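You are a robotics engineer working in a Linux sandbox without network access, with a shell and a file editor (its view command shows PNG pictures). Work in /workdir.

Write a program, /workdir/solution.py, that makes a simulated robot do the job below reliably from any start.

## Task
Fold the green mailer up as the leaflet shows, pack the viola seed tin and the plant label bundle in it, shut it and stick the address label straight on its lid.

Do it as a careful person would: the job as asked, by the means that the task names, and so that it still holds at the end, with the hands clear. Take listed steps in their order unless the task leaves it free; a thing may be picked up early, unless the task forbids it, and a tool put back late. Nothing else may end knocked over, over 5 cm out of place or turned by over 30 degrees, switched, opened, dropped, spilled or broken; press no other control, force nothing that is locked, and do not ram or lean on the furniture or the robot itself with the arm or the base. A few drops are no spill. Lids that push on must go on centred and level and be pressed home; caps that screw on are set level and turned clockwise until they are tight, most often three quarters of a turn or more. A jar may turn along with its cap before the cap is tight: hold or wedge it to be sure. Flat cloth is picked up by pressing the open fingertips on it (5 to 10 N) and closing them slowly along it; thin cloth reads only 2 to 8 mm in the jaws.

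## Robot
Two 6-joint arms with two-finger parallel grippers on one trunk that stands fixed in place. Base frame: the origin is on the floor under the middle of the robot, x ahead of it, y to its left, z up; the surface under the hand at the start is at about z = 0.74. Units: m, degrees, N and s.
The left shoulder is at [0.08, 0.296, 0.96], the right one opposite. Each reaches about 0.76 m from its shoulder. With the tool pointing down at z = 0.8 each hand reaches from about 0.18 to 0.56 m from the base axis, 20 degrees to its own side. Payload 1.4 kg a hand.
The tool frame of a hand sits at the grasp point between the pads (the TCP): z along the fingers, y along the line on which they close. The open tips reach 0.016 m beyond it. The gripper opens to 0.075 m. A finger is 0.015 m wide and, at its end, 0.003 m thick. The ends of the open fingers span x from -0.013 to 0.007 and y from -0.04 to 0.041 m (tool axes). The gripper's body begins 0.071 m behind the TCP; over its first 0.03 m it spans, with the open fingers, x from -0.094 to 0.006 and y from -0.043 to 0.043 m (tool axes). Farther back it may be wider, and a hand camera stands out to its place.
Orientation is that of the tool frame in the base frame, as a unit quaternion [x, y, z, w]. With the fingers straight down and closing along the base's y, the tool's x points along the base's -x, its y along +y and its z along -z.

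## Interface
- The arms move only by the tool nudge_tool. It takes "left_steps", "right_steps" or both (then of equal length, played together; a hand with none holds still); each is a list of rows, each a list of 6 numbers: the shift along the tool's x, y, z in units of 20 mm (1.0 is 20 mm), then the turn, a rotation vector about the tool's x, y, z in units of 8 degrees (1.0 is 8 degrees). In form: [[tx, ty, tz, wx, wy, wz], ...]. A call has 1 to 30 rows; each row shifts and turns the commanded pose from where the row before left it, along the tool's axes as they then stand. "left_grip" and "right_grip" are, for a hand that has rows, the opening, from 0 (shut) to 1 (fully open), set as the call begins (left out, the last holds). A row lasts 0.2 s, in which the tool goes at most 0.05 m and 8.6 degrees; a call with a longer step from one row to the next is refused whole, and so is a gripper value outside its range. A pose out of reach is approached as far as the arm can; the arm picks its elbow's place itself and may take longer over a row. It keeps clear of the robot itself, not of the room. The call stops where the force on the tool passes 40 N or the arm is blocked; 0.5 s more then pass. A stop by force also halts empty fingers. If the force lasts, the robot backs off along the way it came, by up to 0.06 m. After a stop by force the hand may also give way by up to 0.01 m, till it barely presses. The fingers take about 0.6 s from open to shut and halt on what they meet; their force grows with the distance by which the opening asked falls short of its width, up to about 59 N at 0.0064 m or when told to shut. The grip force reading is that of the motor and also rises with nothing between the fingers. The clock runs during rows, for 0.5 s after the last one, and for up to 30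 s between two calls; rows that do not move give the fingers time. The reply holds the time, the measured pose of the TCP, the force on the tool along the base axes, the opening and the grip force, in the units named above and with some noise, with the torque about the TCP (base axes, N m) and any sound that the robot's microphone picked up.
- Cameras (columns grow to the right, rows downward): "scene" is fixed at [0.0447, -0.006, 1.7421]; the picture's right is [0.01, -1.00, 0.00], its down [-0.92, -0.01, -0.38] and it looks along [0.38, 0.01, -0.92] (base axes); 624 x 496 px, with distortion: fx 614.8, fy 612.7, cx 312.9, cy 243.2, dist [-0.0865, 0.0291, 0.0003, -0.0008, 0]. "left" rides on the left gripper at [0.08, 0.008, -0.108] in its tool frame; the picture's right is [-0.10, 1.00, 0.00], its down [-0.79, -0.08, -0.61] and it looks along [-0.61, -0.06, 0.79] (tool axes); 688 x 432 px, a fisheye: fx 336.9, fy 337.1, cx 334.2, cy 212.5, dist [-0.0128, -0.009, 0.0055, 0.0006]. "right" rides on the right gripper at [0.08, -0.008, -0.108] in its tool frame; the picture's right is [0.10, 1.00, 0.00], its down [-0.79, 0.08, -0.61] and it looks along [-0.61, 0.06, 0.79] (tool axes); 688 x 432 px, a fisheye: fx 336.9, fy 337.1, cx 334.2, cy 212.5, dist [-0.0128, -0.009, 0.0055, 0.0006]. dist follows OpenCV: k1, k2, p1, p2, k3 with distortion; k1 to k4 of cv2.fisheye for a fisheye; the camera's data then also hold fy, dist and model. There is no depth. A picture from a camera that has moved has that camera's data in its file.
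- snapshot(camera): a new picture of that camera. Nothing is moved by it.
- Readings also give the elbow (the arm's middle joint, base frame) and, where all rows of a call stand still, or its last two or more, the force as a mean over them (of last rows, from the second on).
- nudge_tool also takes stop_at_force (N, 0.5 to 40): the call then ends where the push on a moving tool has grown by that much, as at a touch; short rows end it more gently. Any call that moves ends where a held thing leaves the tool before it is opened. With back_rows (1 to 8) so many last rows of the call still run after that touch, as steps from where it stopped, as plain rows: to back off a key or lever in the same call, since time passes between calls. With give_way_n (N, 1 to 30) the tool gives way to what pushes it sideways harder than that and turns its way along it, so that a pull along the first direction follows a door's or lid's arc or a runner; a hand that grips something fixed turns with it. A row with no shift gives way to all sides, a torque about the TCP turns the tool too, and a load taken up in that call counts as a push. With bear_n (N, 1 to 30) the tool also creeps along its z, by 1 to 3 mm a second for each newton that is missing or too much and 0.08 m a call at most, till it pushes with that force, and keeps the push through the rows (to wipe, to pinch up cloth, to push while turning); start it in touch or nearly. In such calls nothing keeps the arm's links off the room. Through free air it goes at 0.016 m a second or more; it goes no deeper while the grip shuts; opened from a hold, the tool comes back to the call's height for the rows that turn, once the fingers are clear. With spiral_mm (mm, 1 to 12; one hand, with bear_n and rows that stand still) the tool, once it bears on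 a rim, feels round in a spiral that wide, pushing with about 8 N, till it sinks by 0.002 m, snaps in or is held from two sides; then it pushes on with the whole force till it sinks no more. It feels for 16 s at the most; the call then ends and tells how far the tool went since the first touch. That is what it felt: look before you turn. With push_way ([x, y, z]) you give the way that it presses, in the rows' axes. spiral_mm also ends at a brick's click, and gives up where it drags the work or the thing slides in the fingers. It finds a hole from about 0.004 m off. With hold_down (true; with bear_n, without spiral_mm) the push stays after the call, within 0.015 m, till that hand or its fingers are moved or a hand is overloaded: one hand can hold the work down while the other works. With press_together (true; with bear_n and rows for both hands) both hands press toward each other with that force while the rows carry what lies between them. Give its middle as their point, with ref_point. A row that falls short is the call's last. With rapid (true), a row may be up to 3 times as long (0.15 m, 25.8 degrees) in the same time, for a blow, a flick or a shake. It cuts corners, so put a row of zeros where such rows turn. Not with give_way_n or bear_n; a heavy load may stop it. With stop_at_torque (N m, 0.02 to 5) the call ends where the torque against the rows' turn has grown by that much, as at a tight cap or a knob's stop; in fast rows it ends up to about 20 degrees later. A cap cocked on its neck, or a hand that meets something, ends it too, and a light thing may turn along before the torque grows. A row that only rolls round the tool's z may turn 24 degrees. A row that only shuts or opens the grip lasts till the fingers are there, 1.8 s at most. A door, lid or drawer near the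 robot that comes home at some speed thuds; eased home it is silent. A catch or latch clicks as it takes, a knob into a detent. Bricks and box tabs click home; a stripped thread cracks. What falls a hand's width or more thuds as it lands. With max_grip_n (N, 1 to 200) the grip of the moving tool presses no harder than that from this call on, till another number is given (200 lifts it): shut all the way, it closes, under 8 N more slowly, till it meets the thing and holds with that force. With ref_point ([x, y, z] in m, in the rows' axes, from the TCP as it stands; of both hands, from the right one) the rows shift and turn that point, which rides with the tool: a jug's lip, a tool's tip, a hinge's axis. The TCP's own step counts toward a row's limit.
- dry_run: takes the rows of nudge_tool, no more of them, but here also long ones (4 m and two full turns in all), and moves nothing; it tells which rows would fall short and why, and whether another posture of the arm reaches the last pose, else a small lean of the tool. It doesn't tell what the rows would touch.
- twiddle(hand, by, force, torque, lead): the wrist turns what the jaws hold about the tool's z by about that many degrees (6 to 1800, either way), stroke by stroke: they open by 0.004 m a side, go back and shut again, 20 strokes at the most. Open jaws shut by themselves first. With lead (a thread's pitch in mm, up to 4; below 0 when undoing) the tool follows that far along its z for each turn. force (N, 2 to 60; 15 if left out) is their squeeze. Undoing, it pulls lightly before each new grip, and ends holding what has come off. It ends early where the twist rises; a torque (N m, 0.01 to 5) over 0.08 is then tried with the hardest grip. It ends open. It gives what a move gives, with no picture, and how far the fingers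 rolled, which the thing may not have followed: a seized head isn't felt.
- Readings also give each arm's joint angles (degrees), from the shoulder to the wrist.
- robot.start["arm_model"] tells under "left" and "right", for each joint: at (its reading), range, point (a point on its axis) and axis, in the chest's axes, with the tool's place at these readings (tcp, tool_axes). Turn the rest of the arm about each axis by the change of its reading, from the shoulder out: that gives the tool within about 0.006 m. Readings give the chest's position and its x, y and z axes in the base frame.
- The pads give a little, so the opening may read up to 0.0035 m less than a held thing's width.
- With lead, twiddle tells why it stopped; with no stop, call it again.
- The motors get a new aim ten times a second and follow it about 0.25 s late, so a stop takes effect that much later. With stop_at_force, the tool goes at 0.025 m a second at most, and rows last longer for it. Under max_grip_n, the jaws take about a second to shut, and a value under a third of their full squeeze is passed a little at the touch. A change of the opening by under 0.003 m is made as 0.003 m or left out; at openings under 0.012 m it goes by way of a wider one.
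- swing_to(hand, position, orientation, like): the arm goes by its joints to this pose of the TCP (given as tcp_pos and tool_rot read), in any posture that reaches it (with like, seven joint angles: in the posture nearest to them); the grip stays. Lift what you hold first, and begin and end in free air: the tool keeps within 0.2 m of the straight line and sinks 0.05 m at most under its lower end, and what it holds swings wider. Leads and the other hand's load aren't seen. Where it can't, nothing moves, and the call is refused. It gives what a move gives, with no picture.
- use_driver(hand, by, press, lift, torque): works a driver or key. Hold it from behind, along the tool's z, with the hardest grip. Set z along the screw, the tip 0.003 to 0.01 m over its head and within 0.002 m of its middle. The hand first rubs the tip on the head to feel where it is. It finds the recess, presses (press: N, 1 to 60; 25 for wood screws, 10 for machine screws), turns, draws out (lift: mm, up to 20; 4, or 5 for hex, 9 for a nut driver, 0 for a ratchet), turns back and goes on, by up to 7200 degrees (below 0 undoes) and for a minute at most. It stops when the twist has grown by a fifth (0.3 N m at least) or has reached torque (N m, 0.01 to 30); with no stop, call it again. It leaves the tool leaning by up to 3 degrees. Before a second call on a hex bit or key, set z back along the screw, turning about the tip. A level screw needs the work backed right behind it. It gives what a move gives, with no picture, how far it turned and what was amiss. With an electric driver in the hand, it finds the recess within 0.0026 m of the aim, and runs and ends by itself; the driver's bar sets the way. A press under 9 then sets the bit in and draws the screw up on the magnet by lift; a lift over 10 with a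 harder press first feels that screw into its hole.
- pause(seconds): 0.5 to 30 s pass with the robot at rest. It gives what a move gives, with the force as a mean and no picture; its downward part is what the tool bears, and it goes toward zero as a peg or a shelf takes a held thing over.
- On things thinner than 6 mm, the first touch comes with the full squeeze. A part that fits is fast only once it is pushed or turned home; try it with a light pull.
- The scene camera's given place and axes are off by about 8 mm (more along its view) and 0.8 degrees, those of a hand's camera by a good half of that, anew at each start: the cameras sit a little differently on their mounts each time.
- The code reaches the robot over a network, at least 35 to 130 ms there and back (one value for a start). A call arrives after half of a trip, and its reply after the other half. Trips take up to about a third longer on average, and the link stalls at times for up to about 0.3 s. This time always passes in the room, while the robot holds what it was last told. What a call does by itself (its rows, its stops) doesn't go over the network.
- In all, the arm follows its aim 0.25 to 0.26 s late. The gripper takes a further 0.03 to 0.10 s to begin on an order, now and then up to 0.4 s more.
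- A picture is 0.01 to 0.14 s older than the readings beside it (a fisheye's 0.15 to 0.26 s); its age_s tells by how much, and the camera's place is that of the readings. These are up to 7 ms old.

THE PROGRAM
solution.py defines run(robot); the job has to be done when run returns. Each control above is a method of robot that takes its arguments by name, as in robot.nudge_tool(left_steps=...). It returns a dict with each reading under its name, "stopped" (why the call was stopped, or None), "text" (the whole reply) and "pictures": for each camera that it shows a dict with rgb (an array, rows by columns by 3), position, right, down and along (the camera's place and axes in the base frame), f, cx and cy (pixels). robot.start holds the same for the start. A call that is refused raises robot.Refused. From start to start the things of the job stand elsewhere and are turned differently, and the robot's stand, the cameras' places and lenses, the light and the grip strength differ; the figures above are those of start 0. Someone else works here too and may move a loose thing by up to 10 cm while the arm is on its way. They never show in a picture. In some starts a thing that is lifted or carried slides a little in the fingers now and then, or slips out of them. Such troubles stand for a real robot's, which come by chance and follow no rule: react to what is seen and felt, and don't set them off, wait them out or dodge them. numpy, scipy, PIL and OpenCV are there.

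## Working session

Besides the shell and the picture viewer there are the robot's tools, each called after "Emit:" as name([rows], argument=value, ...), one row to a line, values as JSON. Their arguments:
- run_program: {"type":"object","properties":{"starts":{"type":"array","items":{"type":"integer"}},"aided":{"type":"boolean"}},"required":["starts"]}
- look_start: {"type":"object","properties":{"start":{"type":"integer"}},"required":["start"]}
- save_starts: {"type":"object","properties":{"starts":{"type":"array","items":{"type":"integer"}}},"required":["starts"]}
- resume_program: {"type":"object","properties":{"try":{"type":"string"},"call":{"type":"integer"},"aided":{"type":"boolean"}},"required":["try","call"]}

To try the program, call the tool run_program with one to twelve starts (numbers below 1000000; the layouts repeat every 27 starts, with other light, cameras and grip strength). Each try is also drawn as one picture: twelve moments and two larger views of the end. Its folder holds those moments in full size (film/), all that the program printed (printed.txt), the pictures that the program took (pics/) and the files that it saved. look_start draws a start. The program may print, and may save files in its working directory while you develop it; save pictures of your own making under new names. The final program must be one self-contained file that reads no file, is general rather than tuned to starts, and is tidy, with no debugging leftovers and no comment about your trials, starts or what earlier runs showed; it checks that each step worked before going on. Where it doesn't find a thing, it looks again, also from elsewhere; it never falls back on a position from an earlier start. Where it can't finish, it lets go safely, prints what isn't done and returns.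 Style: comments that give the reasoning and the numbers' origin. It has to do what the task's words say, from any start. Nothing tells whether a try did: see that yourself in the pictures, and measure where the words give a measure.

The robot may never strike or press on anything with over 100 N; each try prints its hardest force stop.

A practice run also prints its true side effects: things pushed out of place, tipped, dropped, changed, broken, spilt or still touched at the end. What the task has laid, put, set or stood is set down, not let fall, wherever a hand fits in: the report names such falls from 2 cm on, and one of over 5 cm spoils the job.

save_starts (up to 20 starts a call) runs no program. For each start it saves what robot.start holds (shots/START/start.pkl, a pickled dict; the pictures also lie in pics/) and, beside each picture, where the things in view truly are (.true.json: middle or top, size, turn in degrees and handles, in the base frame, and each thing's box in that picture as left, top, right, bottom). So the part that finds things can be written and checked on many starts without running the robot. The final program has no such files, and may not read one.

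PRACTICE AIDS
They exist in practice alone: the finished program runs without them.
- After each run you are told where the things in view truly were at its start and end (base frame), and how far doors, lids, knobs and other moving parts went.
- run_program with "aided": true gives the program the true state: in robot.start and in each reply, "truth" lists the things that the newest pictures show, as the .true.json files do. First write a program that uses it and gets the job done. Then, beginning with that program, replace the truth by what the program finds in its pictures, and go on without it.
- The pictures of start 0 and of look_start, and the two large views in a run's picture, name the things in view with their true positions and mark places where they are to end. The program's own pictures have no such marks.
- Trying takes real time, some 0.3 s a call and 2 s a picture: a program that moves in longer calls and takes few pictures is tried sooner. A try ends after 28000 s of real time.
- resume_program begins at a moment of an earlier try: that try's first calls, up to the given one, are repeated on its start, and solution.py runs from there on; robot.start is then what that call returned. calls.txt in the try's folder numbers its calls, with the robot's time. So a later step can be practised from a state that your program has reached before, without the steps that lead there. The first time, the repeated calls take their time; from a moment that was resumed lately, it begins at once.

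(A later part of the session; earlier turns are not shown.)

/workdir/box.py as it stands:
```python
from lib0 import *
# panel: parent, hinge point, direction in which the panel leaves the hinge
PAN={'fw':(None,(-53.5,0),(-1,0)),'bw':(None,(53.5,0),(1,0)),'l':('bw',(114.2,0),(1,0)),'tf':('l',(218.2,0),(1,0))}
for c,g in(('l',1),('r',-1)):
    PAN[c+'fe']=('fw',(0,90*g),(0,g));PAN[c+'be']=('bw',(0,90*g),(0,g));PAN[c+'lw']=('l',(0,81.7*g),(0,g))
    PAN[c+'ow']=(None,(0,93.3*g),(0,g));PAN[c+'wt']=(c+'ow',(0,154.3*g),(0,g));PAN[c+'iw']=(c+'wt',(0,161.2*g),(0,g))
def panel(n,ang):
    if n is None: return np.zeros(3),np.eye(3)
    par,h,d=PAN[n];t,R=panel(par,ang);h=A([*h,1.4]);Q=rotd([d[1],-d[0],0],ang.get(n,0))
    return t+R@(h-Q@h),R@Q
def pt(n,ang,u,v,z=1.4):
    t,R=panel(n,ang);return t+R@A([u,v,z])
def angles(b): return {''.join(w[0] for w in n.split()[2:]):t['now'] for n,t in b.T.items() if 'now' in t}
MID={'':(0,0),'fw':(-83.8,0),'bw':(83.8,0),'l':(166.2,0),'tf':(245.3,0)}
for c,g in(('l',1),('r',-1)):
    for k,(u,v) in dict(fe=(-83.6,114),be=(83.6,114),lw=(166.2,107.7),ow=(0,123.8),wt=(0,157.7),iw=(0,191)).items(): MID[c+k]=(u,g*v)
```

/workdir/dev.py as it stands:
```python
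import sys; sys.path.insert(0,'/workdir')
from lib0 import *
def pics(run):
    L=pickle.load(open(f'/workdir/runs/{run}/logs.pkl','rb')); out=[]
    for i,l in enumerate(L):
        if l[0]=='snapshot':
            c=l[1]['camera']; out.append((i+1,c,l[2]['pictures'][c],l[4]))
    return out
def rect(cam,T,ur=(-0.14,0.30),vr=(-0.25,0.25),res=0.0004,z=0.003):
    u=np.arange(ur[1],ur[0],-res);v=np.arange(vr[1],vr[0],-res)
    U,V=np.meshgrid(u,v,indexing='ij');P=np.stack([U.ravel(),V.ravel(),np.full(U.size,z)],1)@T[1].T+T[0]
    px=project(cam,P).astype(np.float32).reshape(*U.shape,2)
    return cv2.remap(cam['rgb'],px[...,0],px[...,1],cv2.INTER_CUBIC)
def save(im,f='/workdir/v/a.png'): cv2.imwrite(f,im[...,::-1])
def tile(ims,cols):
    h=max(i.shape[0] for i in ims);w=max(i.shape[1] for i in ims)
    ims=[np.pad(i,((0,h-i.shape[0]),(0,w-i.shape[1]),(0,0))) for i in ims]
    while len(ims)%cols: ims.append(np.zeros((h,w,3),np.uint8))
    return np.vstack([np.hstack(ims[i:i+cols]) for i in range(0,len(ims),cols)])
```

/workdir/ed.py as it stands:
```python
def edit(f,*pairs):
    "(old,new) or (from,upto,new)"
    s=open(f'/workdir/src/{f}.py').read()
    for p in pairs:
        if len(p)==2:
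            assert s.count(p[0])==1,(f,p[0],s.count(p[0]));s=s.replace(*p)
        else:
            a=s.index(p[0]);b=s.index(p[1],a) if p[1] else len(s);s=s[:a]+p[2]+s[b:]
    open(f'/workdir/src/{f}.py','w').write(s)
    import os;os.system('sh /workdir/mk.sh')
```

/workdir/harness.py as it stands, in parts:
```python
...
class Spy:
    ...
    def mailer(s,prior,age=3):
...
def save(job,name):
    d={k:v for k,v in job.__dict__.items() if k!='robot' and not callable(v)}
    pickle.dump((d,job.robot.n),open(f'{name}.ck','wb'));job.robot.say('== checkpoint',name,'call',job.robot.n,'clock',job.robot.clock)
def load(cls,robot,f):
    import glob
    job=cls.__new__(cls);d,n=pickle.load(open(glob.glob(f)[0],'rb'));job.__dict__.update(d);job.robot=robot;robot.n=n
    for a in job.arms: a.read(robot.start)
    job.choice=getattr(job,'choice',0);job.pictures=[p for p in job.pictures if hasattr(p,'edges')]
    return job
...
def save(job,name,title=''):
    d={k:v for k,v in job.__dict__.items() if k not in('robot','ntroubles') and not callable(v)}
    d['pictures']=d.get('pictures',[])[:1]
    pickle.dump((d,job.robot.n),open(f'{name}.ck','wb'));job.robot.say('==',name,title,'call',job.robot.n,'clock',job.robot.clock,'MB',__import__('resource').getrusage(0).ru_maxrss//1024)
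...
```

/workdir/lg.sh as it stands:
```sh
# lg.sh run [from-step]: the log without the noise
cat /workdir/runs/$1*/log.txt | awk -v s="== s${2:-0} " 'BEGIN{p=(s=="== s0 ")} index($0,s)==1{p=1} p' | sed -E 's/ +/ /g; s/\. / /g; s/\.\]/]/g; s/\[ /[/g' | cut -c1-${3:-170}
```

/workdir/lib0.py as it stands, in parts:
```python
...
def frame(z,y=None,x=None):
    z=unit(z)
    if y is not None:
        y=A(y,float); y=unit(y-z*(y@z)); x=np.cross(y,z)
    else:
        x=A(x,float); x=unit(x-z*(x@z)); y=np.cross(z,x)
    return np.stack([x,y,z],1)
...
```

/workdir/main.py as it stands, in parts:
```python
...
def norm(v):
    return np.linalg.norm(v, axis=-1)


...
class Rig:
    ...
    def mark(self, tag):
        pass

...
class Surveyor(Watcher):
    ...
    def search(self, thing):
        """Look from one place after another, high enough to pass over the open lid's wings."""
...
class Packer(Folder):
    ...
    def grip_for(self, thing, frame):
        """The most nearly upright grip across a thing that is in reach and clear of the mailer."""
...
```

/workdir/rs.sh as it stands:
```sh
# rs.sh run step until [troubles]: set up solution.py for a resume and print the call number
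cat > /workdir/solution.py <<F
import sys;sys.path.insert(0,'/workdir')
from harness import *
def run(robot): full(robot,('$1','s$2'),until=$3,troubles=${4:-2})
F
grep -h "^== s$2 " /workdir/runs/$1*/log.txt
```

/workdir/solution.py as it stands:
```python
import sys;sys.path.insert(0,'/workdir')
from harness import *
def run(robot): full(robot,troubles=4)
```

```bash
cd /workdir; cp solution.py /tmp/stub.py; python - <<'E'
from ed import edit
edit('6_survey',("""                self.search(thing)
            elif norm(""","""                self.search(thing)
                continue
            self.mark(f'hover {(self.room.places[thing][0] - origin) @ axes} {self.room.places[thing][1][:, 0] @ axes[:, 1]:.2f}')
            if norm("""))
edit('8_pack',
('''    def grip_for(self, thing, frame):
        """The most nearly upright grip across a thing that is in reach and clear of the mailer."""
''','''    def grip_for(self, thing, frame, hovering):
        """The most nearly upright grip across a thing that is in reach and clear of the mailer. A hand
        that hovers over it had better not turn round: from the other side its camera errs the other way."""
'''),
('''            options.append((cost, Grip''','''            cost += 30 * (hovering and frame[1] @ turn[:, 0] @ arm.aim[1][:, 0] < 0)
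            options.append((cost, Grip'''),
("self.grip_for(thing, frame))","self.grip_for(thing, frame, hovering=bool(grips)))"))
E
sed -n 1,200p src/3_arm.py; sh rs.sh 133_start409 9 9
```

```text
# ---------------------------------------------------------------------------- the arms

# From robot.start['arm_model']: a turret, three pitch joints, a swing out of the arm's plane
# and a roll. Counted as below, both arms are the same.
SHOULDER, UPPER_ARM, FOREARM, WRIST = 20.0, 264.0, 252.4, 73.9
ELBOW_KINK = np.radians(13.76)  # the elbow's reading when the arm is straight
WRIST_TO_TCP = vec(44, 0, 166.4)
JOINT_LOW = np.radians([-146, -86, 18, -86.5, -86.5, -116.5])
JOINT_HIGH = np.radians([146, 116, 173, 86.5, 86.5, 116.5])
# Measured by pressing on the table and by reversing: the joints' stiffness (N mm a radian), how
# far weight pulls each past its aim and how far friction leaves it behind.
JOINT_STIFFNESS = 1000 * vec(64, 64, 64, 16, 10, 7.7)
JOINT_SAG = np.radians([0, 0.18, 0.22, -0.1, 0, 0])
JOINT_LAG = np.radians([0.23, 0.25, 0.57, 0.58, 0.45, 0.35])
SHOULDER_LAG = np.radians(0.0008)  # more per mm of lever of elbow, wrist and hand together

TIP = vec(-3, 0, 15.5)  # between the ends of the fingers, in tool axes
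OPEN = 75.0
# The hand's bulk as balls, in tool axes with their radii: body, wrist and camera.
HAND_BALLS = np.array([[x, y, -93, 32] for x in (-70, -18) for y in (-20, 20)] + [[-44, 0, -155, 35], [88, 0, -118, 25]])
MOTOR_RADIUS = 30
FINGER_BALLS = [(-3, 1, 10, 7), (-17, 4, -24, 17)]  # y is counted from the pad
# The robot keeps a fatter hull than that off its own trunk. These balls fit where dry runs fall short.
GUARD_BALLS = np.array([[85, 0, -115, 33], [-53, 0, -50, 87], [-33, 0, 0, 63], [-47, 0, -169, 50]])


def linkage(q):
    """The TCP, the tool's axes, and a point and the axis of each joint, from the arm's base."""
    turret = rotation(Z * q[0])
    upper, fore, wrist = (turret @ rotation(Y * a) for a in (q[1], q[1] + q[2] - ELBOW_KINK, q[1] + q[2] + q[3]))
    tool = wrist @ rotation(-X * q[4]) @ rotation(Z * q[5])
    points = np.cumsum([0 * X, SHOULDER * turret[:, 0], UPPER_ARM * upper[:, 2], FOREARM * fore[:, 2],
                        WRIST * wrist[:, 2], 0 * X], 0)
    axes = np.array([Z, turret[:, 1], turret[:, 1], turret[:, 1], -wrist[:, 0], tool[:, 2]])
    return points[-1] + tool @ WRIST_TO_TCP, tool, points, axes


def posture(tcp, tool):
    """The inverse of linkage with the elbow up, for one pose or many. Too far a pose gives an
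    elbow angle below the straight arm's."""
    centre = tcp - tool @ WRIST_TO_TCP
    turret = np.arctan2(centre[..., 1], centre[..., 0])
    outward = np.stack([np.cos(turret), np.sin(turret), 0 * turret], -1)
    sideways = np.cross(Z, outward)
    x, y, z = np.moveaxis(tool, -1, 0)
    pitch = np.arctan2((z * outward).sum(-1), z[..., 2]) % (2 * np.pi)
    swing = np.arcsin(np.clip((z * sideways).sum(-1), -1, 1))
    swing_axis = -np.cos(pitch)[..., None] * outward + np.sin(pitch)[..., None] * Z
    roll = np.arctan2((y * swing_axis).sum(-1), -(x * swing_axis).sum(-1))
    out, up = norm(centre[..., :2]) - SHOULDER - WRIST * np.sin(pitch), centre[..., 2] - WRIST * np.cos(pitch)
    cosine = (out ** 2 + up ** 2 - UPPER_ARM ** 2 - FOREARM ** 2) / (2 * UPPER_ARM * FOREARM)
    bend = np.arccos(np.clip(cosine, -1, 1))
    shoulder = np.arctan2(out, up) - np.arctan2(FOREARM * np.sin(bend), UPPER_ARM + FOREARM * np.cos(bend))
    elbow = bend + ELBOW_KINK
    return np.stack([turret, shoulder, elbow - 2 * np.maximum(cosine - 1, 0), pitch - shoulder - elbow, swing, roll], -1)


def leeway(q):
    """Degrees from the nearer end of each joint's range."""
    return np.degrees(np.minimum(q - JOINT_LOW, JOINT_HIGH - q))


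def chest_guards(tcp, tool):
    return tcp + GUARD_BALLS[:, :3] @ tool.T


# A step of a path: the fingertips' place, the tool's axes, the force they are to exert and the
# number of rows. What is left out stays as it was.
To = namedtuple('To', 'point turn push rows', defaults=(None,) * 4)


class Arm:
    """One arm: its calibration, its readings, and the commands that get its fingertips to a place."""

    # Spreads of the calibration's unknowns, from the robot's description: six joint offsets,
    # then shift and turn of the arm's base and of the camera on its mount (mm and radians).
    DOUBT = np.repeat([0.05, 0.05, 5, 0.015, 4, 0.01], 3)

    def __init__(self, name, start):
        self.name, self.suffix = name, '' if name == 'left' else '_r'
        self.mirror = np.eye(3) if name == 'left' else MIRROR
        joints = 1000 * (np.array(start['arm_model'][name]['point']) + start['chest position'])
        self.base = vec(*joints[0, :2], joints[1, 2])
        self.errors = np.zeros(18)
        self.read(start)
        tcp, tool = self.reading
        eye, axes = Picture(start['pictures'][name], np.ones(3)).told
        self.mount = tool.T @ (eye - tcp), tool.T @ axes
        self.resync()

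    def own(self, name):
        """The panel of that name on this arm's side."""
        return name + self.suffix if name + self.suffix in PANELS else name

    def read(self, reply):
        self.reading = (1000 * np.array(reply[self.name + '_tcp_pos']),
                        Rotation.from_quat(reply[self.name + '_tool_rot']).as_matrix())
        self.q = posture(self.reading[0] - self.base, self.reading[1])
        self.gap, self.squeeze = 1000 * reply[self.name + '_finger_gap'], reply[self.name + '_grip_force']

    def resync(self, sent=None):
        """Aim at where the hand is. After a stop the robot's command is that pose too."""
        self.sent, self.aim_q, self.aim = sent or self.reading, self.q, self.true_pose(self.q)
        self.push, self.heading = np.zeros(3), np.zeros(6)

    def told_pose(self, q):
        tcp, tool = linkage(q)[:2]
        return self.base + tcp, tool

    def true_pose(self, q, errors=None):
        errors = self.errors if errors is None else errors
        tcp, tool = linkage(q + errors[:6])[:2]
        tilt = rotation(errors[9:12])
        return self.base + errors[6:9] + tilt @ tcp, tilt @ tool

    def true_camera(self, q, errors=None):
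        errors = self.errors if errors is None else errors
        tcp, tool = self.true_pose(q, errors)
        return tcp + tool @ (self.mount[0] + errors[12:15]), tool @ rotation(errors[15:]) @ self.mount[1]

    def motor(self, tcp, tool):
        """The middle of the motor that stands out from the wrist, away from the shoulder."""
        centre = tcp - tool @ WRIST_TO_TCP
        return centre + 70 * unit(np.cross(tool[..., 2], np.cross(Z, centre - self.base)))

    def balls(self, q):
        """The hand's balls in the room, then those of the wrist's motor and of the forearm."""
        tcp, tool = self.true_pose(q)
        forearm = self.base + np.linspace(*linkage(q + self.errors[:6])[2][2:4], 4)
        return (np.vstack([tcp + HAND_BALLS[:, :3] @ tool.T, self.motor(tcp, tool), forearm]),
                np.r_[HAND_BALLS[:, 3], MOTOR_RADIUS, np.full(4, 36)])

    def chest_room(self, guards):
        """From the guard balls to the trunk's beam and to this arm's own column on it."""
        def corner(out, up):
            return np.hypot(np.maximum(out, 0), np.maximum(up, 0)) + np.minimum(np.maximum(out, up), 0)

        beam = corner(guards[..., 0] - 152, guards[..., 2] - 846)
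        column = corner(norm(guards[..., :2] - self.base[:2]) - 42, guards[..., 2] - 988)
        return (np.minimum(beam, column) - GUARD_BALLS[:, 3]).min(-1)

    def joints_at(self, step, frame, tip=TIP):
        """The joints for a step of a path, whether or not they are within their range."""
        end, tool, _ = self.goal(step, frame, self.mirror @ tip)
        return self.joints_for(end - tool @ self.mirror @ tip, tool)

    def joints_of(self, picture):
        """The joints' readings at a picture, which follow from its camera's told place."""
        tool = picture.told[1] @ self.mount[1].T
        return posture(picture.told[0] - tool @ self.mount[0] - self.base, tool)

    def joints_for(self, tcp, tool):
        tilt = rotation(self.errors[9:12])
        return posture((tcp - self.base - self.errors[6:9]) @ tilt, tilt.T @ tool) - self.errors[:6]

    def deflection(self, q, push, tip):
        """How far beyond q the soft joints must be asked to go for that push. A hand that trails
        its command by some 150 mm counts as blocked, so far out the push is cut short."""
        tcp, tool, points, axes = linkage(q + self.errors[:6])
        levers = np.cross(axes, tcp + tool @ tip - points)
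        change = levers @ push / JOINT_STIFFNESS
        return change * 125 / max(125, norm(change @ levers))

    def solve(self, point, tool, tip, push):
        """Joints that put the tip on the point. At their ends and at the trunk the tool's attitude gives way."""
        def crowding(q):
            return max(0, 8 - self.chest_room(chest_guards(*self.told_pose(q + self.deflection(q, push, tip)))))

        def misses(q):
            tcp, turned = self.true_pose(q)
            return np.r_[tcp + turned @ tip - point, 10 * rotvec_of(turned @ tool.T), crowding(q) / 3]

        q = self.joints_for(point - tool @ tip, tool)
        # A roll that is beyond both of its ends stays at the nearer one.
        q[5] -= 2 * np.pi * round((q[5] - self.aim_q[5] / 2) / (2 * np.pi))
        if leeway(q).min() > 0 and not crowding(q):
            return q
        best = least_squares(misses, np.clip(q, JOINT_LOW + 0.01, JOINT_HIGH - 0.01), bounds=(JOINT_LOW, JOINT_HIGH),
                             ftol=1e-4)
        if norm(best.fun[:3]) > 5:
            raise Trouble(f'the {self.name} hand cannot reach that far')
        return best.x

    def command(self, q, push, tip):
        """The pose to ask for so that the joints come to rest at q and exert that push."""
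        self.heading = np.clip(self.heading + (q - self.aim_q) / np.radians(0.15), -1, 1)
        self.aim_q = q
        tcp, tool, points, _ = linkage(q)
        levers = norm(np.array([points[2], points[3], tcp - tool @ vec(44, 0, 100)])[:, :2] - points[1, :2]).sum()
        lag = JOINT_LAG + np.eye(6)[1] * SHOULDER_LAG * levers
        return self.told_pose(np.clip(q - JOINT_SAG + lag * self.heading + self.deflection(q, push, tip),
                                      JOINT_LOW - 0.015, JOINT_HIGH + 0.015))

    def goal(self, step, frame, tip):
        """The tip's place, the tool's axes and the push at the end of a step, in the base frame."""
        origin, axes = frame[0], frame[1] @ self.mirror
        return (self.aim[0] + self.aim[1] @ tip if step.point is None else origin + axes @ step.point,
                self.aim[1] if step.turn is None else axes @ step.turn @ self.mirror,
                self.push if step.push is None else axes @ (step.push * np.ones(3)))

== s9 pack the label bundle call 390 clock 737.5 MB 457
```

Emit:
resume_program(try="133_start409", call=390, aided=true)

```text
start 409: the program ran to its end; ended at 850 s after 88 calls; force stops 0; side effects: none; picture: runs/134_start409/film.png
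truly, at the start (base frame, m): green mailer middle [0.444, -0.137, 0.741], turned -96.0 degrees; viola seed tin middle [0.356, 0.216, 0.748], turned -117.0 degrees; green mailer inside top [0.448, -0.138, 0.743], turned -96.0 degrees; plant label bundle middle [0.564, 0.184, 0.748], turned 107.0 degrees; address label middle [0.381, -0.437, 0.815], turned -118.0 degrees; green mailer right front ear middle [0.35, -0.241, 0.741], turned to -0.0 degrees (shut 90.0, open 0.0); green mailer right outer wall middle [0.431, -0.261, 0.741], turned to -0.0 degrees (shut 90.0, open 0.0); green mailer front wall middle [0.361, -0.128, 0.741], turned to 0.0 degrees (shut 90.0, open 0.0); green mailer right wall top middle [0.427, -0.294, 0.741], turned to 0.0 degrees (shut 90.0, open 0.0); green mailer right inner wall middle [0.424, -0.327, 0.741], turned to 0.0 degrees (shut 90.0, open 0.0); green mailer left front ear middle [0.375, -0.016, 0.741], turned to -0.0 degrees (shut 90.0, open 0.0); green mailer right back ear middle [0.514, -0.259, 0.741], turned to 0.0 degrees (shut 90.0, open 0.0); label feeder middle [0.417, -0.456, 0.777], turned -118.0 degrees; green mailer back wall middle [0.528, -0.147, 0.741], turned to -0.0 degrees (shut 90.0, open 0.0); green mailer left inner wall middle [0.465, 0.053, 0.741], turned to 0.0 degrees (shut 90.0, open 0.0); green mailer left wall top middle [0.462, 0.02, 0.741], turned to 0.0 degrees (shut 90.0, open 0.0)
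truly, at the end (base frame, m): green mailer middle [0.428, -0.042, 0.741], turned -71.0 degrees; viola seed tin middle [0.454, -0.045, 0.751], turned 108.0 degrees; green mailer inside top [0.432, -0.04, 0.743], turned -71.0 degrees; plant label bundle middle [0.584, 0.184, 0.748], turned 91.0 degrees; address label middle [0.381, -0.437, 0.815], turned -118.0 degrees; green mailer right wall top middle [0.457, -0.127, 0.803], turned to 83.7 degrees (shut 90.0, open 0.0); green mailer right lid wing middle [0.517, -0.122, 0.855], turned to -4.6 degrees (shut 90.0, open 0.0); green mailer right outer wall middle [0.458, -0.13, 0.772], turned to 89.6 degrees (shut 90.0, open 0.0); green mailer right inner wall middle [0.456, -0.123, 0.773], turned to 95.6 degrees (shut 90.0, open 0.0); green mailer left lid wing middle [0.448, 0.075, 0.855], turned to -0.5 degrees (shut 90.0, open 0.0); green mailer left back ear middle [0.428, 0.053, 0.771], turned to 89.5 degrees (shut 90.0, open 0.0); green mailer lid middle [0.482, -0.024, 0.854], turned to -1.6 degrees (shut 90.0, open 0.0); green mailer front wall middle [0.377, -0.059, 0.772], turned to 89.3 degrees (shut 90.0, open 0.0); green mailer left wall top middle [0.399, 0.044, 0.803], turned to 81.0 degrees (shut 90.0, open 0.0); green mailer tuck flap middle [0.485, -0.023, 0.933], turned to 0.1 degrees (shut 90.0, open 0.0); green mailer left outer wall middle [0.398, 0.047, 0.772], turned to 89.6 degrees (shut 90.0, open 0.0)
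truly, parts that move: green mailer right front ear turns from 90 (shut) to 0 (open) degrees: -0 at the start, -33.9 to 157 on the way, 89.5 at the end; green mailer right outer wall turns from 90 (shut) to 0 (open) degrees: -0 at the start, -6.6 to 90.3 on the way, 89.6 at the end; green mailer front wall turns from 90 (shut) to 0 (open) degrees: 0 at the start, 0 to 146.2 on the way, 89.3 at the end; green mailer right wall top turns from 90 (shut) to 0 (open) degrees: 0 at the start, -0.6 to 91.8 on the way, 83.7 at the end; green mailer right inner wall turns from 90 (shut) to 0 (open) degrees: 0 at the start, -0.1 to 109.6 on the way, 95.6 at the end; green mailer left front ear turns from 90 (shut) to 0 (open) degrees: -0 at the start, -27.4 to 162.2 on the way, 89.5 at the end; green mailer right back ear turns from 90 (shut) to 0 (open) degrees: 0 at the start, -21.6 to 158.5 on the way, 89.5 at the end; green mailer back wall turns from 90 (shut) to 0 (open) degrees: -0 at the start, -0.1 to 93.9 on the way, 89.3 at the end
416 While trying to pack the label bundle: the plant label bundle could not be made out from close by.
447 While trying to pack the label bundle: the plant label bundle could not be made out from close by.
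478 While trying to pack the label bundle: the plant label bundle could not be made out from close by.
```

```bash
cd /workdir; sh lg.sh 134_start409 9 220 | head -30; grep -n "^40[0-9]\|^41[0-9]" runs/134_start409/log.txt | cut -c1-200; cat harness.py | head -80
```

```text
== s9 pack the label bundle call 390 clock 0 MB 104
391 score 0.15 [32 -24.5 0 ] | d [-3 -1] 0 
 plan [458 -26 -2] Lj2=2 Llid=11
 plan -> [420 -30 20]
396 pinched fw=89 | d [-3 -2] 0 L[-15 91 29][0 1 -1]g8.8
404 LOOK [420 -32 20] fw=92
407 hover [-3.8 23.5 0 ] -0.01 fw=89 | d [-2 -1] 0 L[214 169 94][-4 -3 -3]g43.8
410 hover [5.8 -42.5 0 ] 0.00 | d [-2 -1] 0 L[226 170 101][2 -4 6]g43.8
413 hover [-0.9 21 0 ] -0.01 | d [-2 -1] 0 L[199 176 93][0 0 -4]g43.8
416 hover [-7 33.5 0 ] 0.01 | d [-2 -1] 0 L[227 166 101][8 -5 4]g43.8
416 TROUBLE While trying to pack the label bundle: the plant label bundle could not be made out from close by.
434 LOOK [419 -32 20] fw=92
435 score 0.22 [36.7 -32.7 0 ] | d [-1 0] 0 
438 hover [-8 25.5 0 ] 0.00 fw=89 | d [-1 -0] 0 L[217 163 101][-2 -4 4]g43.8
441 hover [3.5 -52 0 ] 0.02 | d [-1 0] 0 L[231 170 102][2 -3 6]g43.8
444 hover [0.9 26.5 0 ] -0.02 | d [-1 -0] 0 L[197 179 96][1 -1 -1]g43.8
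447 hover [-6 34.5 0 ] 0.00 | d [-1 -0] 0 L[229 167 101][8 -4 4]g43.8
447 TROUBLE While trying to pack the label bundle: the plant label bundle could not be made out from close by.
465 LOOK [419 -32 20] fw=92
466 score 0.22 [37.2 -32.2 0 ] | d [-1 -0] 0 
469 hover [-9 31 0] 0.01 fw=89 | d [-1 -0] 0 L[222 164 104][2 -3 7]g43.8
472 hover [4.2 -60.5 0 ] -0.02 | d [-1 -0] 0 L[236 171 96][1 -1 1]g43.8
475 hover [0.7 29.5 0 ] 0.01 | d [-1 -0] 0 L[196 180 99][3 -1 2]g43.8
478 hover [-5.5 40 0 ] 0.01 | d [-1 -0] 0 L[230 166 104][9 -5 7]g43.8
478 TROUBLE While trying to pack the label bundle: the plant label bundle could not be made out from close by.
6:404 LOOK [420 -32  20] fw=92
7:407   hover [-3.8 23.5  0. ] -0.01 fw=89 | d [-2. -1.] 0 L[214 169  94][-4 -3 -3]g43.8
8:410   hover [  5.8 -42.5   0. ] 0.00  | d [-2. -1.] 0 L[226 170 101][ 2 -4  6]g43.8
9:413   hover [-0.9 21.   0. ] -0.01  | d [-2. -1.] 0 L[199 176  93][ 0  0 -4]g43.8
10:416   hover [-7.  33.5  0. ] 0.01  | d [-2. -1.] 0 L[227 166 101][ 8 -5  4]g43.8
11:416 TROUBLE While trying to pack the label bundle: the plant label bundle could not be made out from close by.
"dev harness: logging, checkpoints, truth"
import sys,os,pickle,time,traceback,numpy as np
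sys.path.insert(0,'/workdir')
import main
from main import *
np.set_printoptions(suppress=True,linewidth=200,precision=1)
SHORT={'fw':'front','bw':'back','l':'lid','tf':'tuck'}
for c,s in(('l',''),('r','_r')):
    for k,v in dict(fe='front_ear',be='back_ear',lw='wing',ow='outer',wt='top',iw='inner').items(): SHORT[c+k]=v+s
LONG={v:k for k,v in SHORT.items()}
import box
MID={SHORT.get(k,'floor'):v for k,v in box.MID.items()}
def brief(an,low=2.5): return ' '.join(f'{LONG[k]}={v:.0f}' for k,v in an.items() if abs(v)>=low)
class Spy:
    def __init__(s,robot):
        s.robot=robot;s.start=robot.start;s.Refused=robot.Refused;s.n=0;s.T={};s.age={};s.f=open('log.txt','w');s.logs=[];s.upd(robot.start);s.clock=0;s.looks=[]
    def say(s,*a): print(*a,file=s.f,flush=True)
    def upd(s,r):
        for t in r.get('truth',[]): s.T[t['name']]=t;s.age[t['name']]=s.n
    def __getattr__(s,name):
        def f(**k):
            try: r=getattr(s.robot,name)(**k)
            except s.robot.Refused as e: s.n+=1;s.say('  ! refused',s.n,name,str(e)[:150]);raise
            s.n+=1
            if name=='snapshot': s.upd(r)
            s.clock=r.get('clock',s.clock)
            for l in r['text'].split('\n'):
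                if any(w in l for w in('heard','reach','short','stopped','leant','thud')): s.say('  !',s.n,l[:130])
            s.logs.append((name,k,{a:b for a,b in r.items() if a!='pictures'},s.n));return r
        return f
    def mailer(s,prior,age=3):
        "true mailer from the middles of its panels; unseen creases keep the prior"
        an=dict(prior.angles);obs={};known=set()
        for n,t in s.T.items():
            if s.n-s.age[n]<age and n.startswith('green mailer') and 'inside' not in n and 'centre' in t:
                k=SHORT.get(''.join(w[0] for w in n.split()[2:]),'floor');obs[k]=np.array(t['centre'])*1000
                if 'now' in t: an[k]=t['now'];known.add(k)
        if len(obs)<2: return prior,known
        free=[k for k in CREASES if k not in known];a0=np.array([an[k] for k in free],float)
        def res(x):
            a=dict(an,**dict(zip(free,x[3:])));o,R=flat_frame(*x[:3])
            return np.r_[np.concatenate([R@spot(k,*MID[k],**a)+o-p for k,p in obs.items()]),(x[3:]-a0)*0.01]
        x=least_squares(res,np.r_[prior.pose,a0]).x
        return Mailer(x[:3],dict(an,**dict(zip(free,x[3:])))),known
def slim(p):
    "a picture small enough to keep"
    q=Picture.__new__(Picture);q.__dict__.update({k:v for k,v in p.__dict__.items() if k in('focal','middle','fisheye','lens','eye','axes','told','table_colour')})
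    return dict(q.__dict__,raw=cv2.imencode('.png',p.raw)[1],arm=p.arm.name if p.arm else None)
def unslim(d):
    p=Picture(dict(f=d['focal'][0],fy=d['focal'][1],cx=d['middle'][0],cy=d['middle'][1],model='fisheye' if d['fisheye'] else '',dist=d['lens'],position=d['eye']/1000,right=d['axes'][:,0],down=d['axes'][:,1],along=d['axes'][:,2],rgb=cv2.imdecode(d['raw'],1)),d['table_colour'])
    p.raw=cv2.imdecode(d['raw'],1);p.arm=d['arm'];return p
def dev(cls,cheat=True,marks=True):
    class Dev(cls):
        def picture(s,camera,shot=None):
            shot=shot or s.call('snapshot',camera=camera)['pictures'][camera]
            p=super().picture(camera,shot);p.raw=shot['rgb'];return p
        def true(s,age=3):
            s.truth,s.known=s.robot.mailer(getattr(s,'truth',s.mailer),age);return s.truth
        def track(s,pictures,spans,unsure):
            true=s.true(3);prior=s.mailer;t=time.time()
            m=true if cheat else super().track(pictures,spans,unsure)
            s.robot.looks.append(dict(n=s.robot.n,pictures=[slim(p) for p in pictures],spans=spans,prior=(prior.pose,prior.angles),true=(true.pose,true.angles),known=s.known,got=(m.pose,m.angles),locked=set(s.locked)))
            if not hasattr(s,'bias'): s.bias=m.pose-true.pose
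            e=m.pose-true.pose-s.bias;bad=' '.join(f'{LONG[k]}={m.angles[k]:.0f}({true.angles[k]:.0f})' for k in CREASES if k in s.known and k not in s.locked and abs(m.angles[k]-true.angles[k])>6)
            s.robot.say(s.robot.n,'LOOK',np.round(m.pose).astype(int),s.changed(m.angles),*(['POSE',e] if norm(e*[1,1,2])>3.5 else []),*(['ERR',bad] if bad else []),*([f'ex {x:.2f}'] if (x:=explained(m,pictures))<0.85 else []))
            return m
        def true_frame(s,name,z=TABLE_Z):
            t=s.robot.T[name];c=np.array(t['centre'])*1000
            return flat_frame(c[0],c[1],t['yaw']+(0 if t['size'][0]>t['size'][1] else 90),z)
        def tell(s,*names):
            o,ax=s.true().frame
            for n in names:
                t=s.robot.T[n];s.robot.say('     ',n,(np.array(t['centre'])*1000-o)@ax,'yaw',round(t['yaw']-s.truth.pose[2],1),'tilt',t['tilt'],'age',s.robot.n-s.robot.age[n])
        def changed(s,an):
            old=getattr(s,'said',{});new={k:v for k,v in an.items() if abs(v-old.get(k,0))>=2.5};s.said={**old,**new}
            return brief(new,0)
        def mark(s,tag):
            if not marks: return
            s.robot.snapshot(camera='scene');t=s.true(1);b=getattr(s,'bias',np.zeros(3));d=s.mailer.frame[1].T@(t.frame[0]+b*[1,1,0]-s.mailer.frame[0])
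            hands=' '.join(f"{a.name[0].upper()}{np.round(s.at(a)).astype(int)}{np.round(s.at(a)-s.aimed_at(a)).astype(int)}g{a.gap:.1f}" for a in s.arms if s.at(a)[1]<185 or s.at(a)[2]<100)
```

```bash
cd /workdir; sed -n 404,418p runs/134_start409/calls.txt; cat > /tmp/t1.py <<'E'
import sys; sys.path.insert(0,'/workdir')
from dev import *
import main, pickle, glob, os
np.set_printoptions(suppress=True,linewidth=200,precision=1)
L=pickle.load(open('/workdir/runs/134_start409/logs.pkl','rb'))
for name,k,r,n in L:
    if 403<=n<=416 and name=='nudge_tool':
        print(n,len(k.get('left_steps',[])),np.array(r['left_tcp_pos'])*1000,r['left_joint angles'],r['left_force'],r['text'][:0])
d='/workdir/runs/134_start409/pics/'
fs=sorted(glob.glob(d+'*_left.png'),key=lambda f:int(os.path.basename(f).split('_')[0]))
print([os.path.basename(f) for f in fs])
E
python /tmp/t1.py; sed -n 1,200p src/4_rig.py
```

```text
404 757.3 s snapshot
405 762.1 s nudge_tool
406 762.2 s snapshot
407 762.5 s snapshot
408 764.1 s nudge_tool
409 764.2 s snapshot
410 764.5 s snapshot
411 765.9 s nudge_tool
412 766.0 s snapshot
413 766.3 s snapshot
414 767.7 s nudge_tool
415 767.8 s snapshot
416 768.1 s snapshot
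417 769.5 s nudge_tool
418 770.4 s nudge_tool
405 19 [582.2 181.6 856. ] [8.0, 62.0, 0.0, 39.3, 74.0, 89.5, 101.8] [-6.0, 0.0, -0.9] 
408 5 [589.2 186.4 867.4] [8.0, 46.4, 0.0, 68.2, 48.0, 91.3, 101.9] [2.9, -0.1, 0.9] 
411 4 [565.8 183.2 855.5] [8.2, 55.1, 0.0, 52.5, 67.6, 89.9, 102.1] [-2.9, 0.7, -0.4] 
414 4 [594.9 182.9 864.3] [7.8, 63.9, 0.0, 34.1, 75.0, 89.7, 101.4] [-6.7, -0.1, -1.9] 
['448_left.png', '451_left.png', '454_left.png', '457_left.png', '460_left.png', '474_left.png', '478_left.png', '482_left.png', '485_left.png', '488_left.png', '491_left.png', '505_left.png', '509_left.png', '513_left.png', '516_left.png', '519_left.png', '522_left.png']
# ---------------------------------------------------------------------------- moving and looking

class Rig:
    """The two arms and three cameras, and what is known of the mailer."""

    def __init__(self, robot):
        self.robot = robot
        self.left, self.right = self.arms = Arm('left', robot.start), Arm('right', robot.start)
        self.scene_error = np.zeros(6)
        self.table_colours = {}
        self.mailer = Mailer((0, 0, 0))
        self.sounds = ''

    def call(self, control, **arguments):
        try:
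            reply = getattr(self.robot, control)(**arguments)
        except self.robot.Refused as refusal:
            raise Trouble(f'{control} was refused: {refusal}') from refusal
        if 'left_tcp_pos' in reply:
            for arm in self.arms:
                arm.read(reply)
            self.sounds += ' '.join(re.findall('heard: (.*)', reply['text'])) + ' '
        return reply

    def other(self, arm):
        return self.right if arm is self.left else self.left

    def settle(self, arm):
        """Rows are relative, so the robot's command has to be known: this sets it to where the hand is."""
        arm.resync()
        self.call('swing_to', hand=arm.name, position=(arm.sent[0] / 1000).tolist(),
                  orientation=Rotation.from_matrix(arm.sent[1]).as_quat().tolist())

    def move(self, paths, frame=None, tip=TIP, stride=20, gap=None, squeeze=200, still=0):
        """Play a path for one arm or for both, in the mailer's frame unless another is given."""
        plans = {arm: arm.plan(steps or [To()], frame or self.mailer.frame, tip, stride) for arm, steps in paths.items()}
        length = max(map(len, plans.values())) + still
        queue = [{arm: plan[min(i, len(plan) - 1)] for arm, plan in plans.items()} for i in range(length)]
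        options = {} if gap is None else {arm.name + '_grip': gap / OPEN for arm in paths}
        # Lifting the limit on the squeeze while opening jerks what is held, so it is only set to close.
        if gap is not None and all(gap <= max(arm.gap, 0) for arm in paths):
            options['max_grip_n'] = squeeze
        stops = 0
        while queue:
            rows, sources, poses = self.rows_for(queue)
            reply = self.call('nudge_tool', **options, **{arm.name + '_steps': rows[arm] for arm in rows})
            if reply['stopped']:
                stops += 1
                row = self.after_stop(reply['stopped'], stops)
                # A stop takes the push out of both hands, so both are sent their commands again.
                queue = [{**{arm: arm.sent for arm in self.arms}, **entry} for entry in queue[sources[min(row, len(sources)) - 1]:]]
                for arm in self.arms:
                    arm.sent = arm.reading
            else:
                queue, options = queue[sources[self.rows_done(reply['text'], poses) - 1] + 1:], {}

    def after_stop(self, reason, stops):
        """The row to go on from, if the stop was harmless: card that only shifted in the jaws, a single
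        jolt to the hand that holds the mailer, or a hand that counts as blocked by what it is meant to push."""
        where = re.search(r'row (\d+) \((left|right) hand\): the (held|force|arm)', reason)
        if where:
            arm = getattr(self, where.group(2))
            harmless = {'held': arm.gap > 0.8 and stops < 5, 'force': arm.push[2] < -10 and stops < 2,
                        'arm': arm.push.any() and stops < 2}
            if harmless[where.group(3)]:
                return int(where.group(1))
        for arm in self.arms:
            arm.resync()
        raise Trouble('a move ' + reason.split(';')[0])

    def rows_done(self, text, poses):
        """A row that falls short ends the call, and the command stays where that row got to. With
        the soft joints' long way to a push, a little short only means a little less force."""
        shortfalls = re.findall(r'(left|right) hand out of reach.*?row (\d+).*?short by ([\d.]+) m', text)
        done = min([int(row) for _, row, _ in shortfalls] + [len(commands) - 1 for commands in poses.values()])
        for arm, commands in poses.items():
            short = sum(1000 * float(metres) for name, _, metres in shortfalls if name == arm.name)
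            (tcp0, tool0), (tcp1, tool1) = commands[done - 1:done + 1]
            share = max(0, 1 - short / (norm(tcp1 - tcp0) + 1e-9))
            arm.sent = tcp0 + share * (tcp1 - tcp0), tool0 @ rotation(share * rotvec_of(tool0.T @ tool1))
        if any(float(metres) > 0.025 for _, _, metres in shortfalls):
            raise Trouble('a move fell short')
        return done

    @staticmethod
    def rows_for(queue):
        """As much of the queue as fits in one call: the rows, the entry that each comes from, and
        the commanded poses before and after each."""
        rows, sources, poses = {arm: [] for arm in queue[0]}, [], {arm: [arm.sent] for arm in queue[0]}
        for i, entry in enumerate(queue):
            changes = {arm: (tcp - arm.sent[0], rotvec_of(arm.sent[1].T @ tool)) for arm, (tcp, tool) in entry.items()}
            # A row may go 50 mm and 8.6 degrees, and a call may have 30 rows.
            count = 1 + int(max(max(norm(shift) / 49, np.degrees(norm(turn)) / 8.5) for shift, turn in changes.values()))
            if len(sources) + count > 30:
                break
            for arm, (shift, turn) in changes.items():
                for _ in range(count):
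                    tcp, tool = poses[arm][-1]
                    rows[arm].append((np.r_[shift @ tool / 20, np.degrees(turn) / 8] / count).tolist())
                    poses[arm].append((tcp + shift / count, tool @ rotation(turn / count)))
                arm.sent = entry[arm]
            sources += [i] * count
        return rows, sources, poses

    def go(self, arm, *steps, **options):
        self.move({arm: steps}, **options)

    def check(self, ok, complaint):
        if not ok:
            raise Trouble(complaint)

    def pinch(self, arm, squeeze, *steps, between=(1, 6.5), frame=None):
        """Shut the jaws, which takes a second under a limit. One layer of card reads 2 to 3.5 mm."""
        self.go(arm, *steps, frame=frame, gap=0, squeeze=squeeze, still=2 if steps else 5)
        if arm.gap > between[1]:  # from wide open it takes longer
            self.wait(1)
        self.mark('pinched')
        self.check(between[0] < arm.gap < between[1], f'the {arm.name} jaws shut on {arm.gap:.1f} mm')

    def hold_still(self, arm, seconds):
        """Give the crease in these jaws time to set."""
        self.mark('top')
        self.check(arm.gap > 1, f'the card slipped from the {arm.name} jaws')
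        self.wait(seconds)

    def wait(self, seconds):
        self.call('pause', seconds=seconds)

    def mark(self, tag):
        pass

    def at(self, arm, tip=TIP, frame=None):
        """Where the fingertips are, in the arm's own mirrored frame."""
        return arm.local(arm.true_pose(arm.q), frame or self.mailer.frame, tip)[0]

    def aimed_at(self, arm, tip=TIP, frame=None):
        return arm.local(arm.aim, frame or self.mailer.frame, tip)[0]

    def picture(self, camera, shot=None):
        picture = Picture(shot or self.call('snapshot', camera=camera)['pictures'][camera], self.table_colours.get(camera))
        picture.arm = {arm.name: arm for arm in self.arms}.get(camera)
        self.place_camera(picture)
        return picture

    def camera_of(self, picture, errors):
        if picture.arm:
            return picture.arm.true_camera(picture.arm.joints_of(picture), errors)
        return picture.told[0] + errors[:3], rotation(errors[3:]) @ picture.told[1]

    def place_camera(self, picture):
        picture.eye, picture.axes = self.camera_of(picture, picture.arm.errors if picture.arm else self.scene_error)

    # ------------------------------------------------------------------------ calibration

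    def park(self, *arms):
        """Out to the side and above everything on the table."""
        self.move({arm: [To(vec(260, 340, 190), leaning(5, 0))] for arm in arms}, frame=flat_frame(0, 0, 0), stride=45)

    def find_blank(self):
        """From the scene camera, and once more with the arms out of its way if that is unclear."""
        for attempt in range(3):
            try:
                picture = self.picture('scene')
                poses = grid(np.arange(180, 580, 14), np.arange(-320, 321, 14), np.arange(-55, 56, 5))
                mailer, score = search_pose(Mailer((0, 0, 0)), [picture], poses)
                if score > 0.45:
                    self.mailer = fit_mailer(mailer, [picture], (20, 20, 8), {}, (0.1, 0.01), (20, 12, 8, 5, 3), True).mailer
                    return picture
            except Trouble:
                pass
            self.move({arm: [To(vec(260 - 60 * attempt, 380 + 50 * attempt, 200), leaning(5, 10))] for arm in self.arms},
                      frame=flat_frame(0, 0, 0), stride=45)
        raise Trouble('the flat mailer was not found')

    def camera_slopes(self, arm, q):
        """How the hand camera's place depends on the calibration's unknowns, each scaled by its spread."""
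        eye, axes = arm.true_camera(q)
        moved = [arm.true_camera(q, arm.errors + 0.01 * change) for change in np.diag(Arm.DOUBT)]
        return 100 * np.array([np.r_[e - eye, 250 * rotvec_of(a @ axes.T)] for e, a in moved]).T

    def calibration_postures(self, arm, lens, count=11):
        """Postures that see much of the blank's outline and together tell most about the arm."""
        rng, (origin, axes) = np.random.default_rng(0), self.mailer.frame
        corners = self.mailer.edges[:, :, 0].reshape(-1, 3)
        corners = corners[norm(corners - origin) > 120]
        candidates = []
        for _ in range(3000):
            tool = leaning(rng.uniform(-10, 45), rng.uniform(-50, 20), rng.uniform(-120, 120))
            tool = axes @ arm.mirror @ tool @ arm.mirror
            q = arm.joints_for(origin + axes @ arm.mirror @ rng.uniform((-60, -30, 110), (130, 130, 170)), tool)
            if tool[2, 2] > -0.6 or leeway(q).min() < 11.5:
                continue
            lens.eye, lens.axes = arm.true_camera(q)
            pixels = lens.pixels(corners)
            # The hand fills the picture's lower part, and the chest plate reaches out to x = 110.
            seen = (abs(pixels[:, 0] - lens.middle[0]) < 290) & (pixels[:, 1] > 20) & (pixels[:, 1] < 300)
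            if seen.mean() > 0.6 and min(lens.eye[0], arm.true_pose(q)[0][0] - 130 * tool[0, 2]) > 215 and len(candidates) < 120:
                candidates.append((q, self.camera_slopes(arm, q)))
        chosen, known = [], np.eye(18)
        while candidates and len(chosen) < count:
```

```bash
cd /workdir; sed -n 80,140p harness.py; cat > /tmp/t1.py <<'E'
import sys; sys.path.insert(0,'/workdir')
from dev import *
d='/workdir/runs/134_start409/pics/'
ims=[cv2.imread(d+f)[...,::-1] for f in ['451_left.png','454_left.png','457_left.png','460_left.png']]
save(tile(ims,2))
E
python /tmp/t1.py; cat runs/134_start409/pics/451_left.json
```

```text
            hands=' '.join(f"{a.name[0].upper()}{np.round(s.at(a)).astype(int)}{np.round(s.at(a)-s.aimed_at(a)).astype(int)}g{a.gap:.1f}" for a in s.arms if s.at(a)[1]<185 or s.at(a)[2]<100)
            s.robot.say(s.robot.n,' ',tag,s.changed({k:t.angles[k] for k in s.known}),'| d',np.round(d[:2]),round(t.pose[2]+b[2]-s.mailer.pose[2]),hands)
    return Dev
def save(job,name):
    d={k:v for k,v in job.__dict__.items() if k!='robot' and not callable(v)}
    pickle.dump((d,job.robot.n),open(f'{name}.ck','wb'));job.robot.say('== checkpoint',name,'call',job.robot.n,'clock',job.robot.clock)
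def load(cls,robot,f):
    import glob
    job=cls.__new__(cls);d,n=pickle.load(open(glob.glob(f)[0],'rb'));job.__dict__.update(d);job.robot=robot;robot.n=n
    for a in job.arms: a.read(robot.start)
    job.choice=getattr(job,'choice',0);job.pictures=[p for p in job.pictures if hasattr(p,'edges')]
    return job
def guard(spy,f):
    try: f()
    except Exception: spy.say(traceback.format_exc()[-700:])
    finally: pickle.dump(spy.logs,open('logs.pkl','wb'));pickle.dump(spy.looks,open('looks.pkl','wb'))
LACKS=['card','path','floor']+[a+b for a in 'LR' for b in('j0','j1','j2','j3','j4','j5','chest','room','edge')]
def lacks(n,i):
    names=['card','floor']+[a+b for a in 'LR' for b in('j0','j1','j2','j3','j4','j5','chest','room','motor','lid','edge')]
    return ' '.join(f'{k}={v:.0f}' for k,v in zip(names,n.lacks[:,i]) if v>=1.5)
class Stop(Exception): pass
def devjob(marks=True,until=None,troubles=99):
    class J(dev(Job,False,marks)):
        def planned(s,n,pose,x):
            if n is None: s.robot.say('   plan ->',pose,*(['for',x] if norm(pose-x) else []))
            elif n.costs(pose[None],x)[0]>4: s.robot.say('   plan',pose.round(),lacks(n,0))
        def attempt(s,title,*a,**k):
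            i=len(s.done)
            if until is not None and i>until: raise Stop
            if i: save(s,f's{i}',title)
            return super().attempt(title,*a,**k)
        def report(s,text):
            s.robot.say(s.robot.n,'TROUBLE',text);print(s.robot.n,text);s.ntroubles=getattr(s,'ntroubles',0)+1
            if s.ntroubles>troubles: raise Stop
    return J
def save(job,name,title=''):
    d={k:v for k,v in job.__dict__.items() if k not in('robot','ntroubles') and not callable(v)}
    d['pictures']=d.get('pictures',[])[:1]
    pickle.dump((d,job.robot.n),open(f'{name}.ck','wb'));job.robot.say('==',name,title,'call',job.robot.n,'clock',job.robot.clock,'MB',__import__('resource').getrusage(0).ru_maxrss//1024)
def guard(spy,f):
    try: f()
    except Stop: pass
    except Exception: spy.say(traceback.format_exc()[-700:]);print('CRASH')
    finally: pickle.dump(spy.logs,open('logs.pkl','wb'));pickle.dump(spy.looks,open('looks.pkl','wb'))
def full(robot,ck=None,**k):
    spy=Spy(robot);J=devjob(**k)
    def f():
        j=load(J,spy,f'/workdir/runs/{ck[0]}*/{ck[1]}.ck') if ck else J(spy)
        j.finish()
    guard(spy,f)
{"position": [0.5709, 0.1042, 0.9651], "right": [-0.9964, 0.0295, -0.0804], "down": [-0.0244, 0.8027, 0.5959], "along": [0.0822, 0.5956, -0.7991], "f": 336.9, "cx": 334.2, "cy": 212.5, "fy": 337.1, "dist": [-0.0128, -0.009, 0.0055, 0.0006], "model": "fisheye", "age_s": 0.18}
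```

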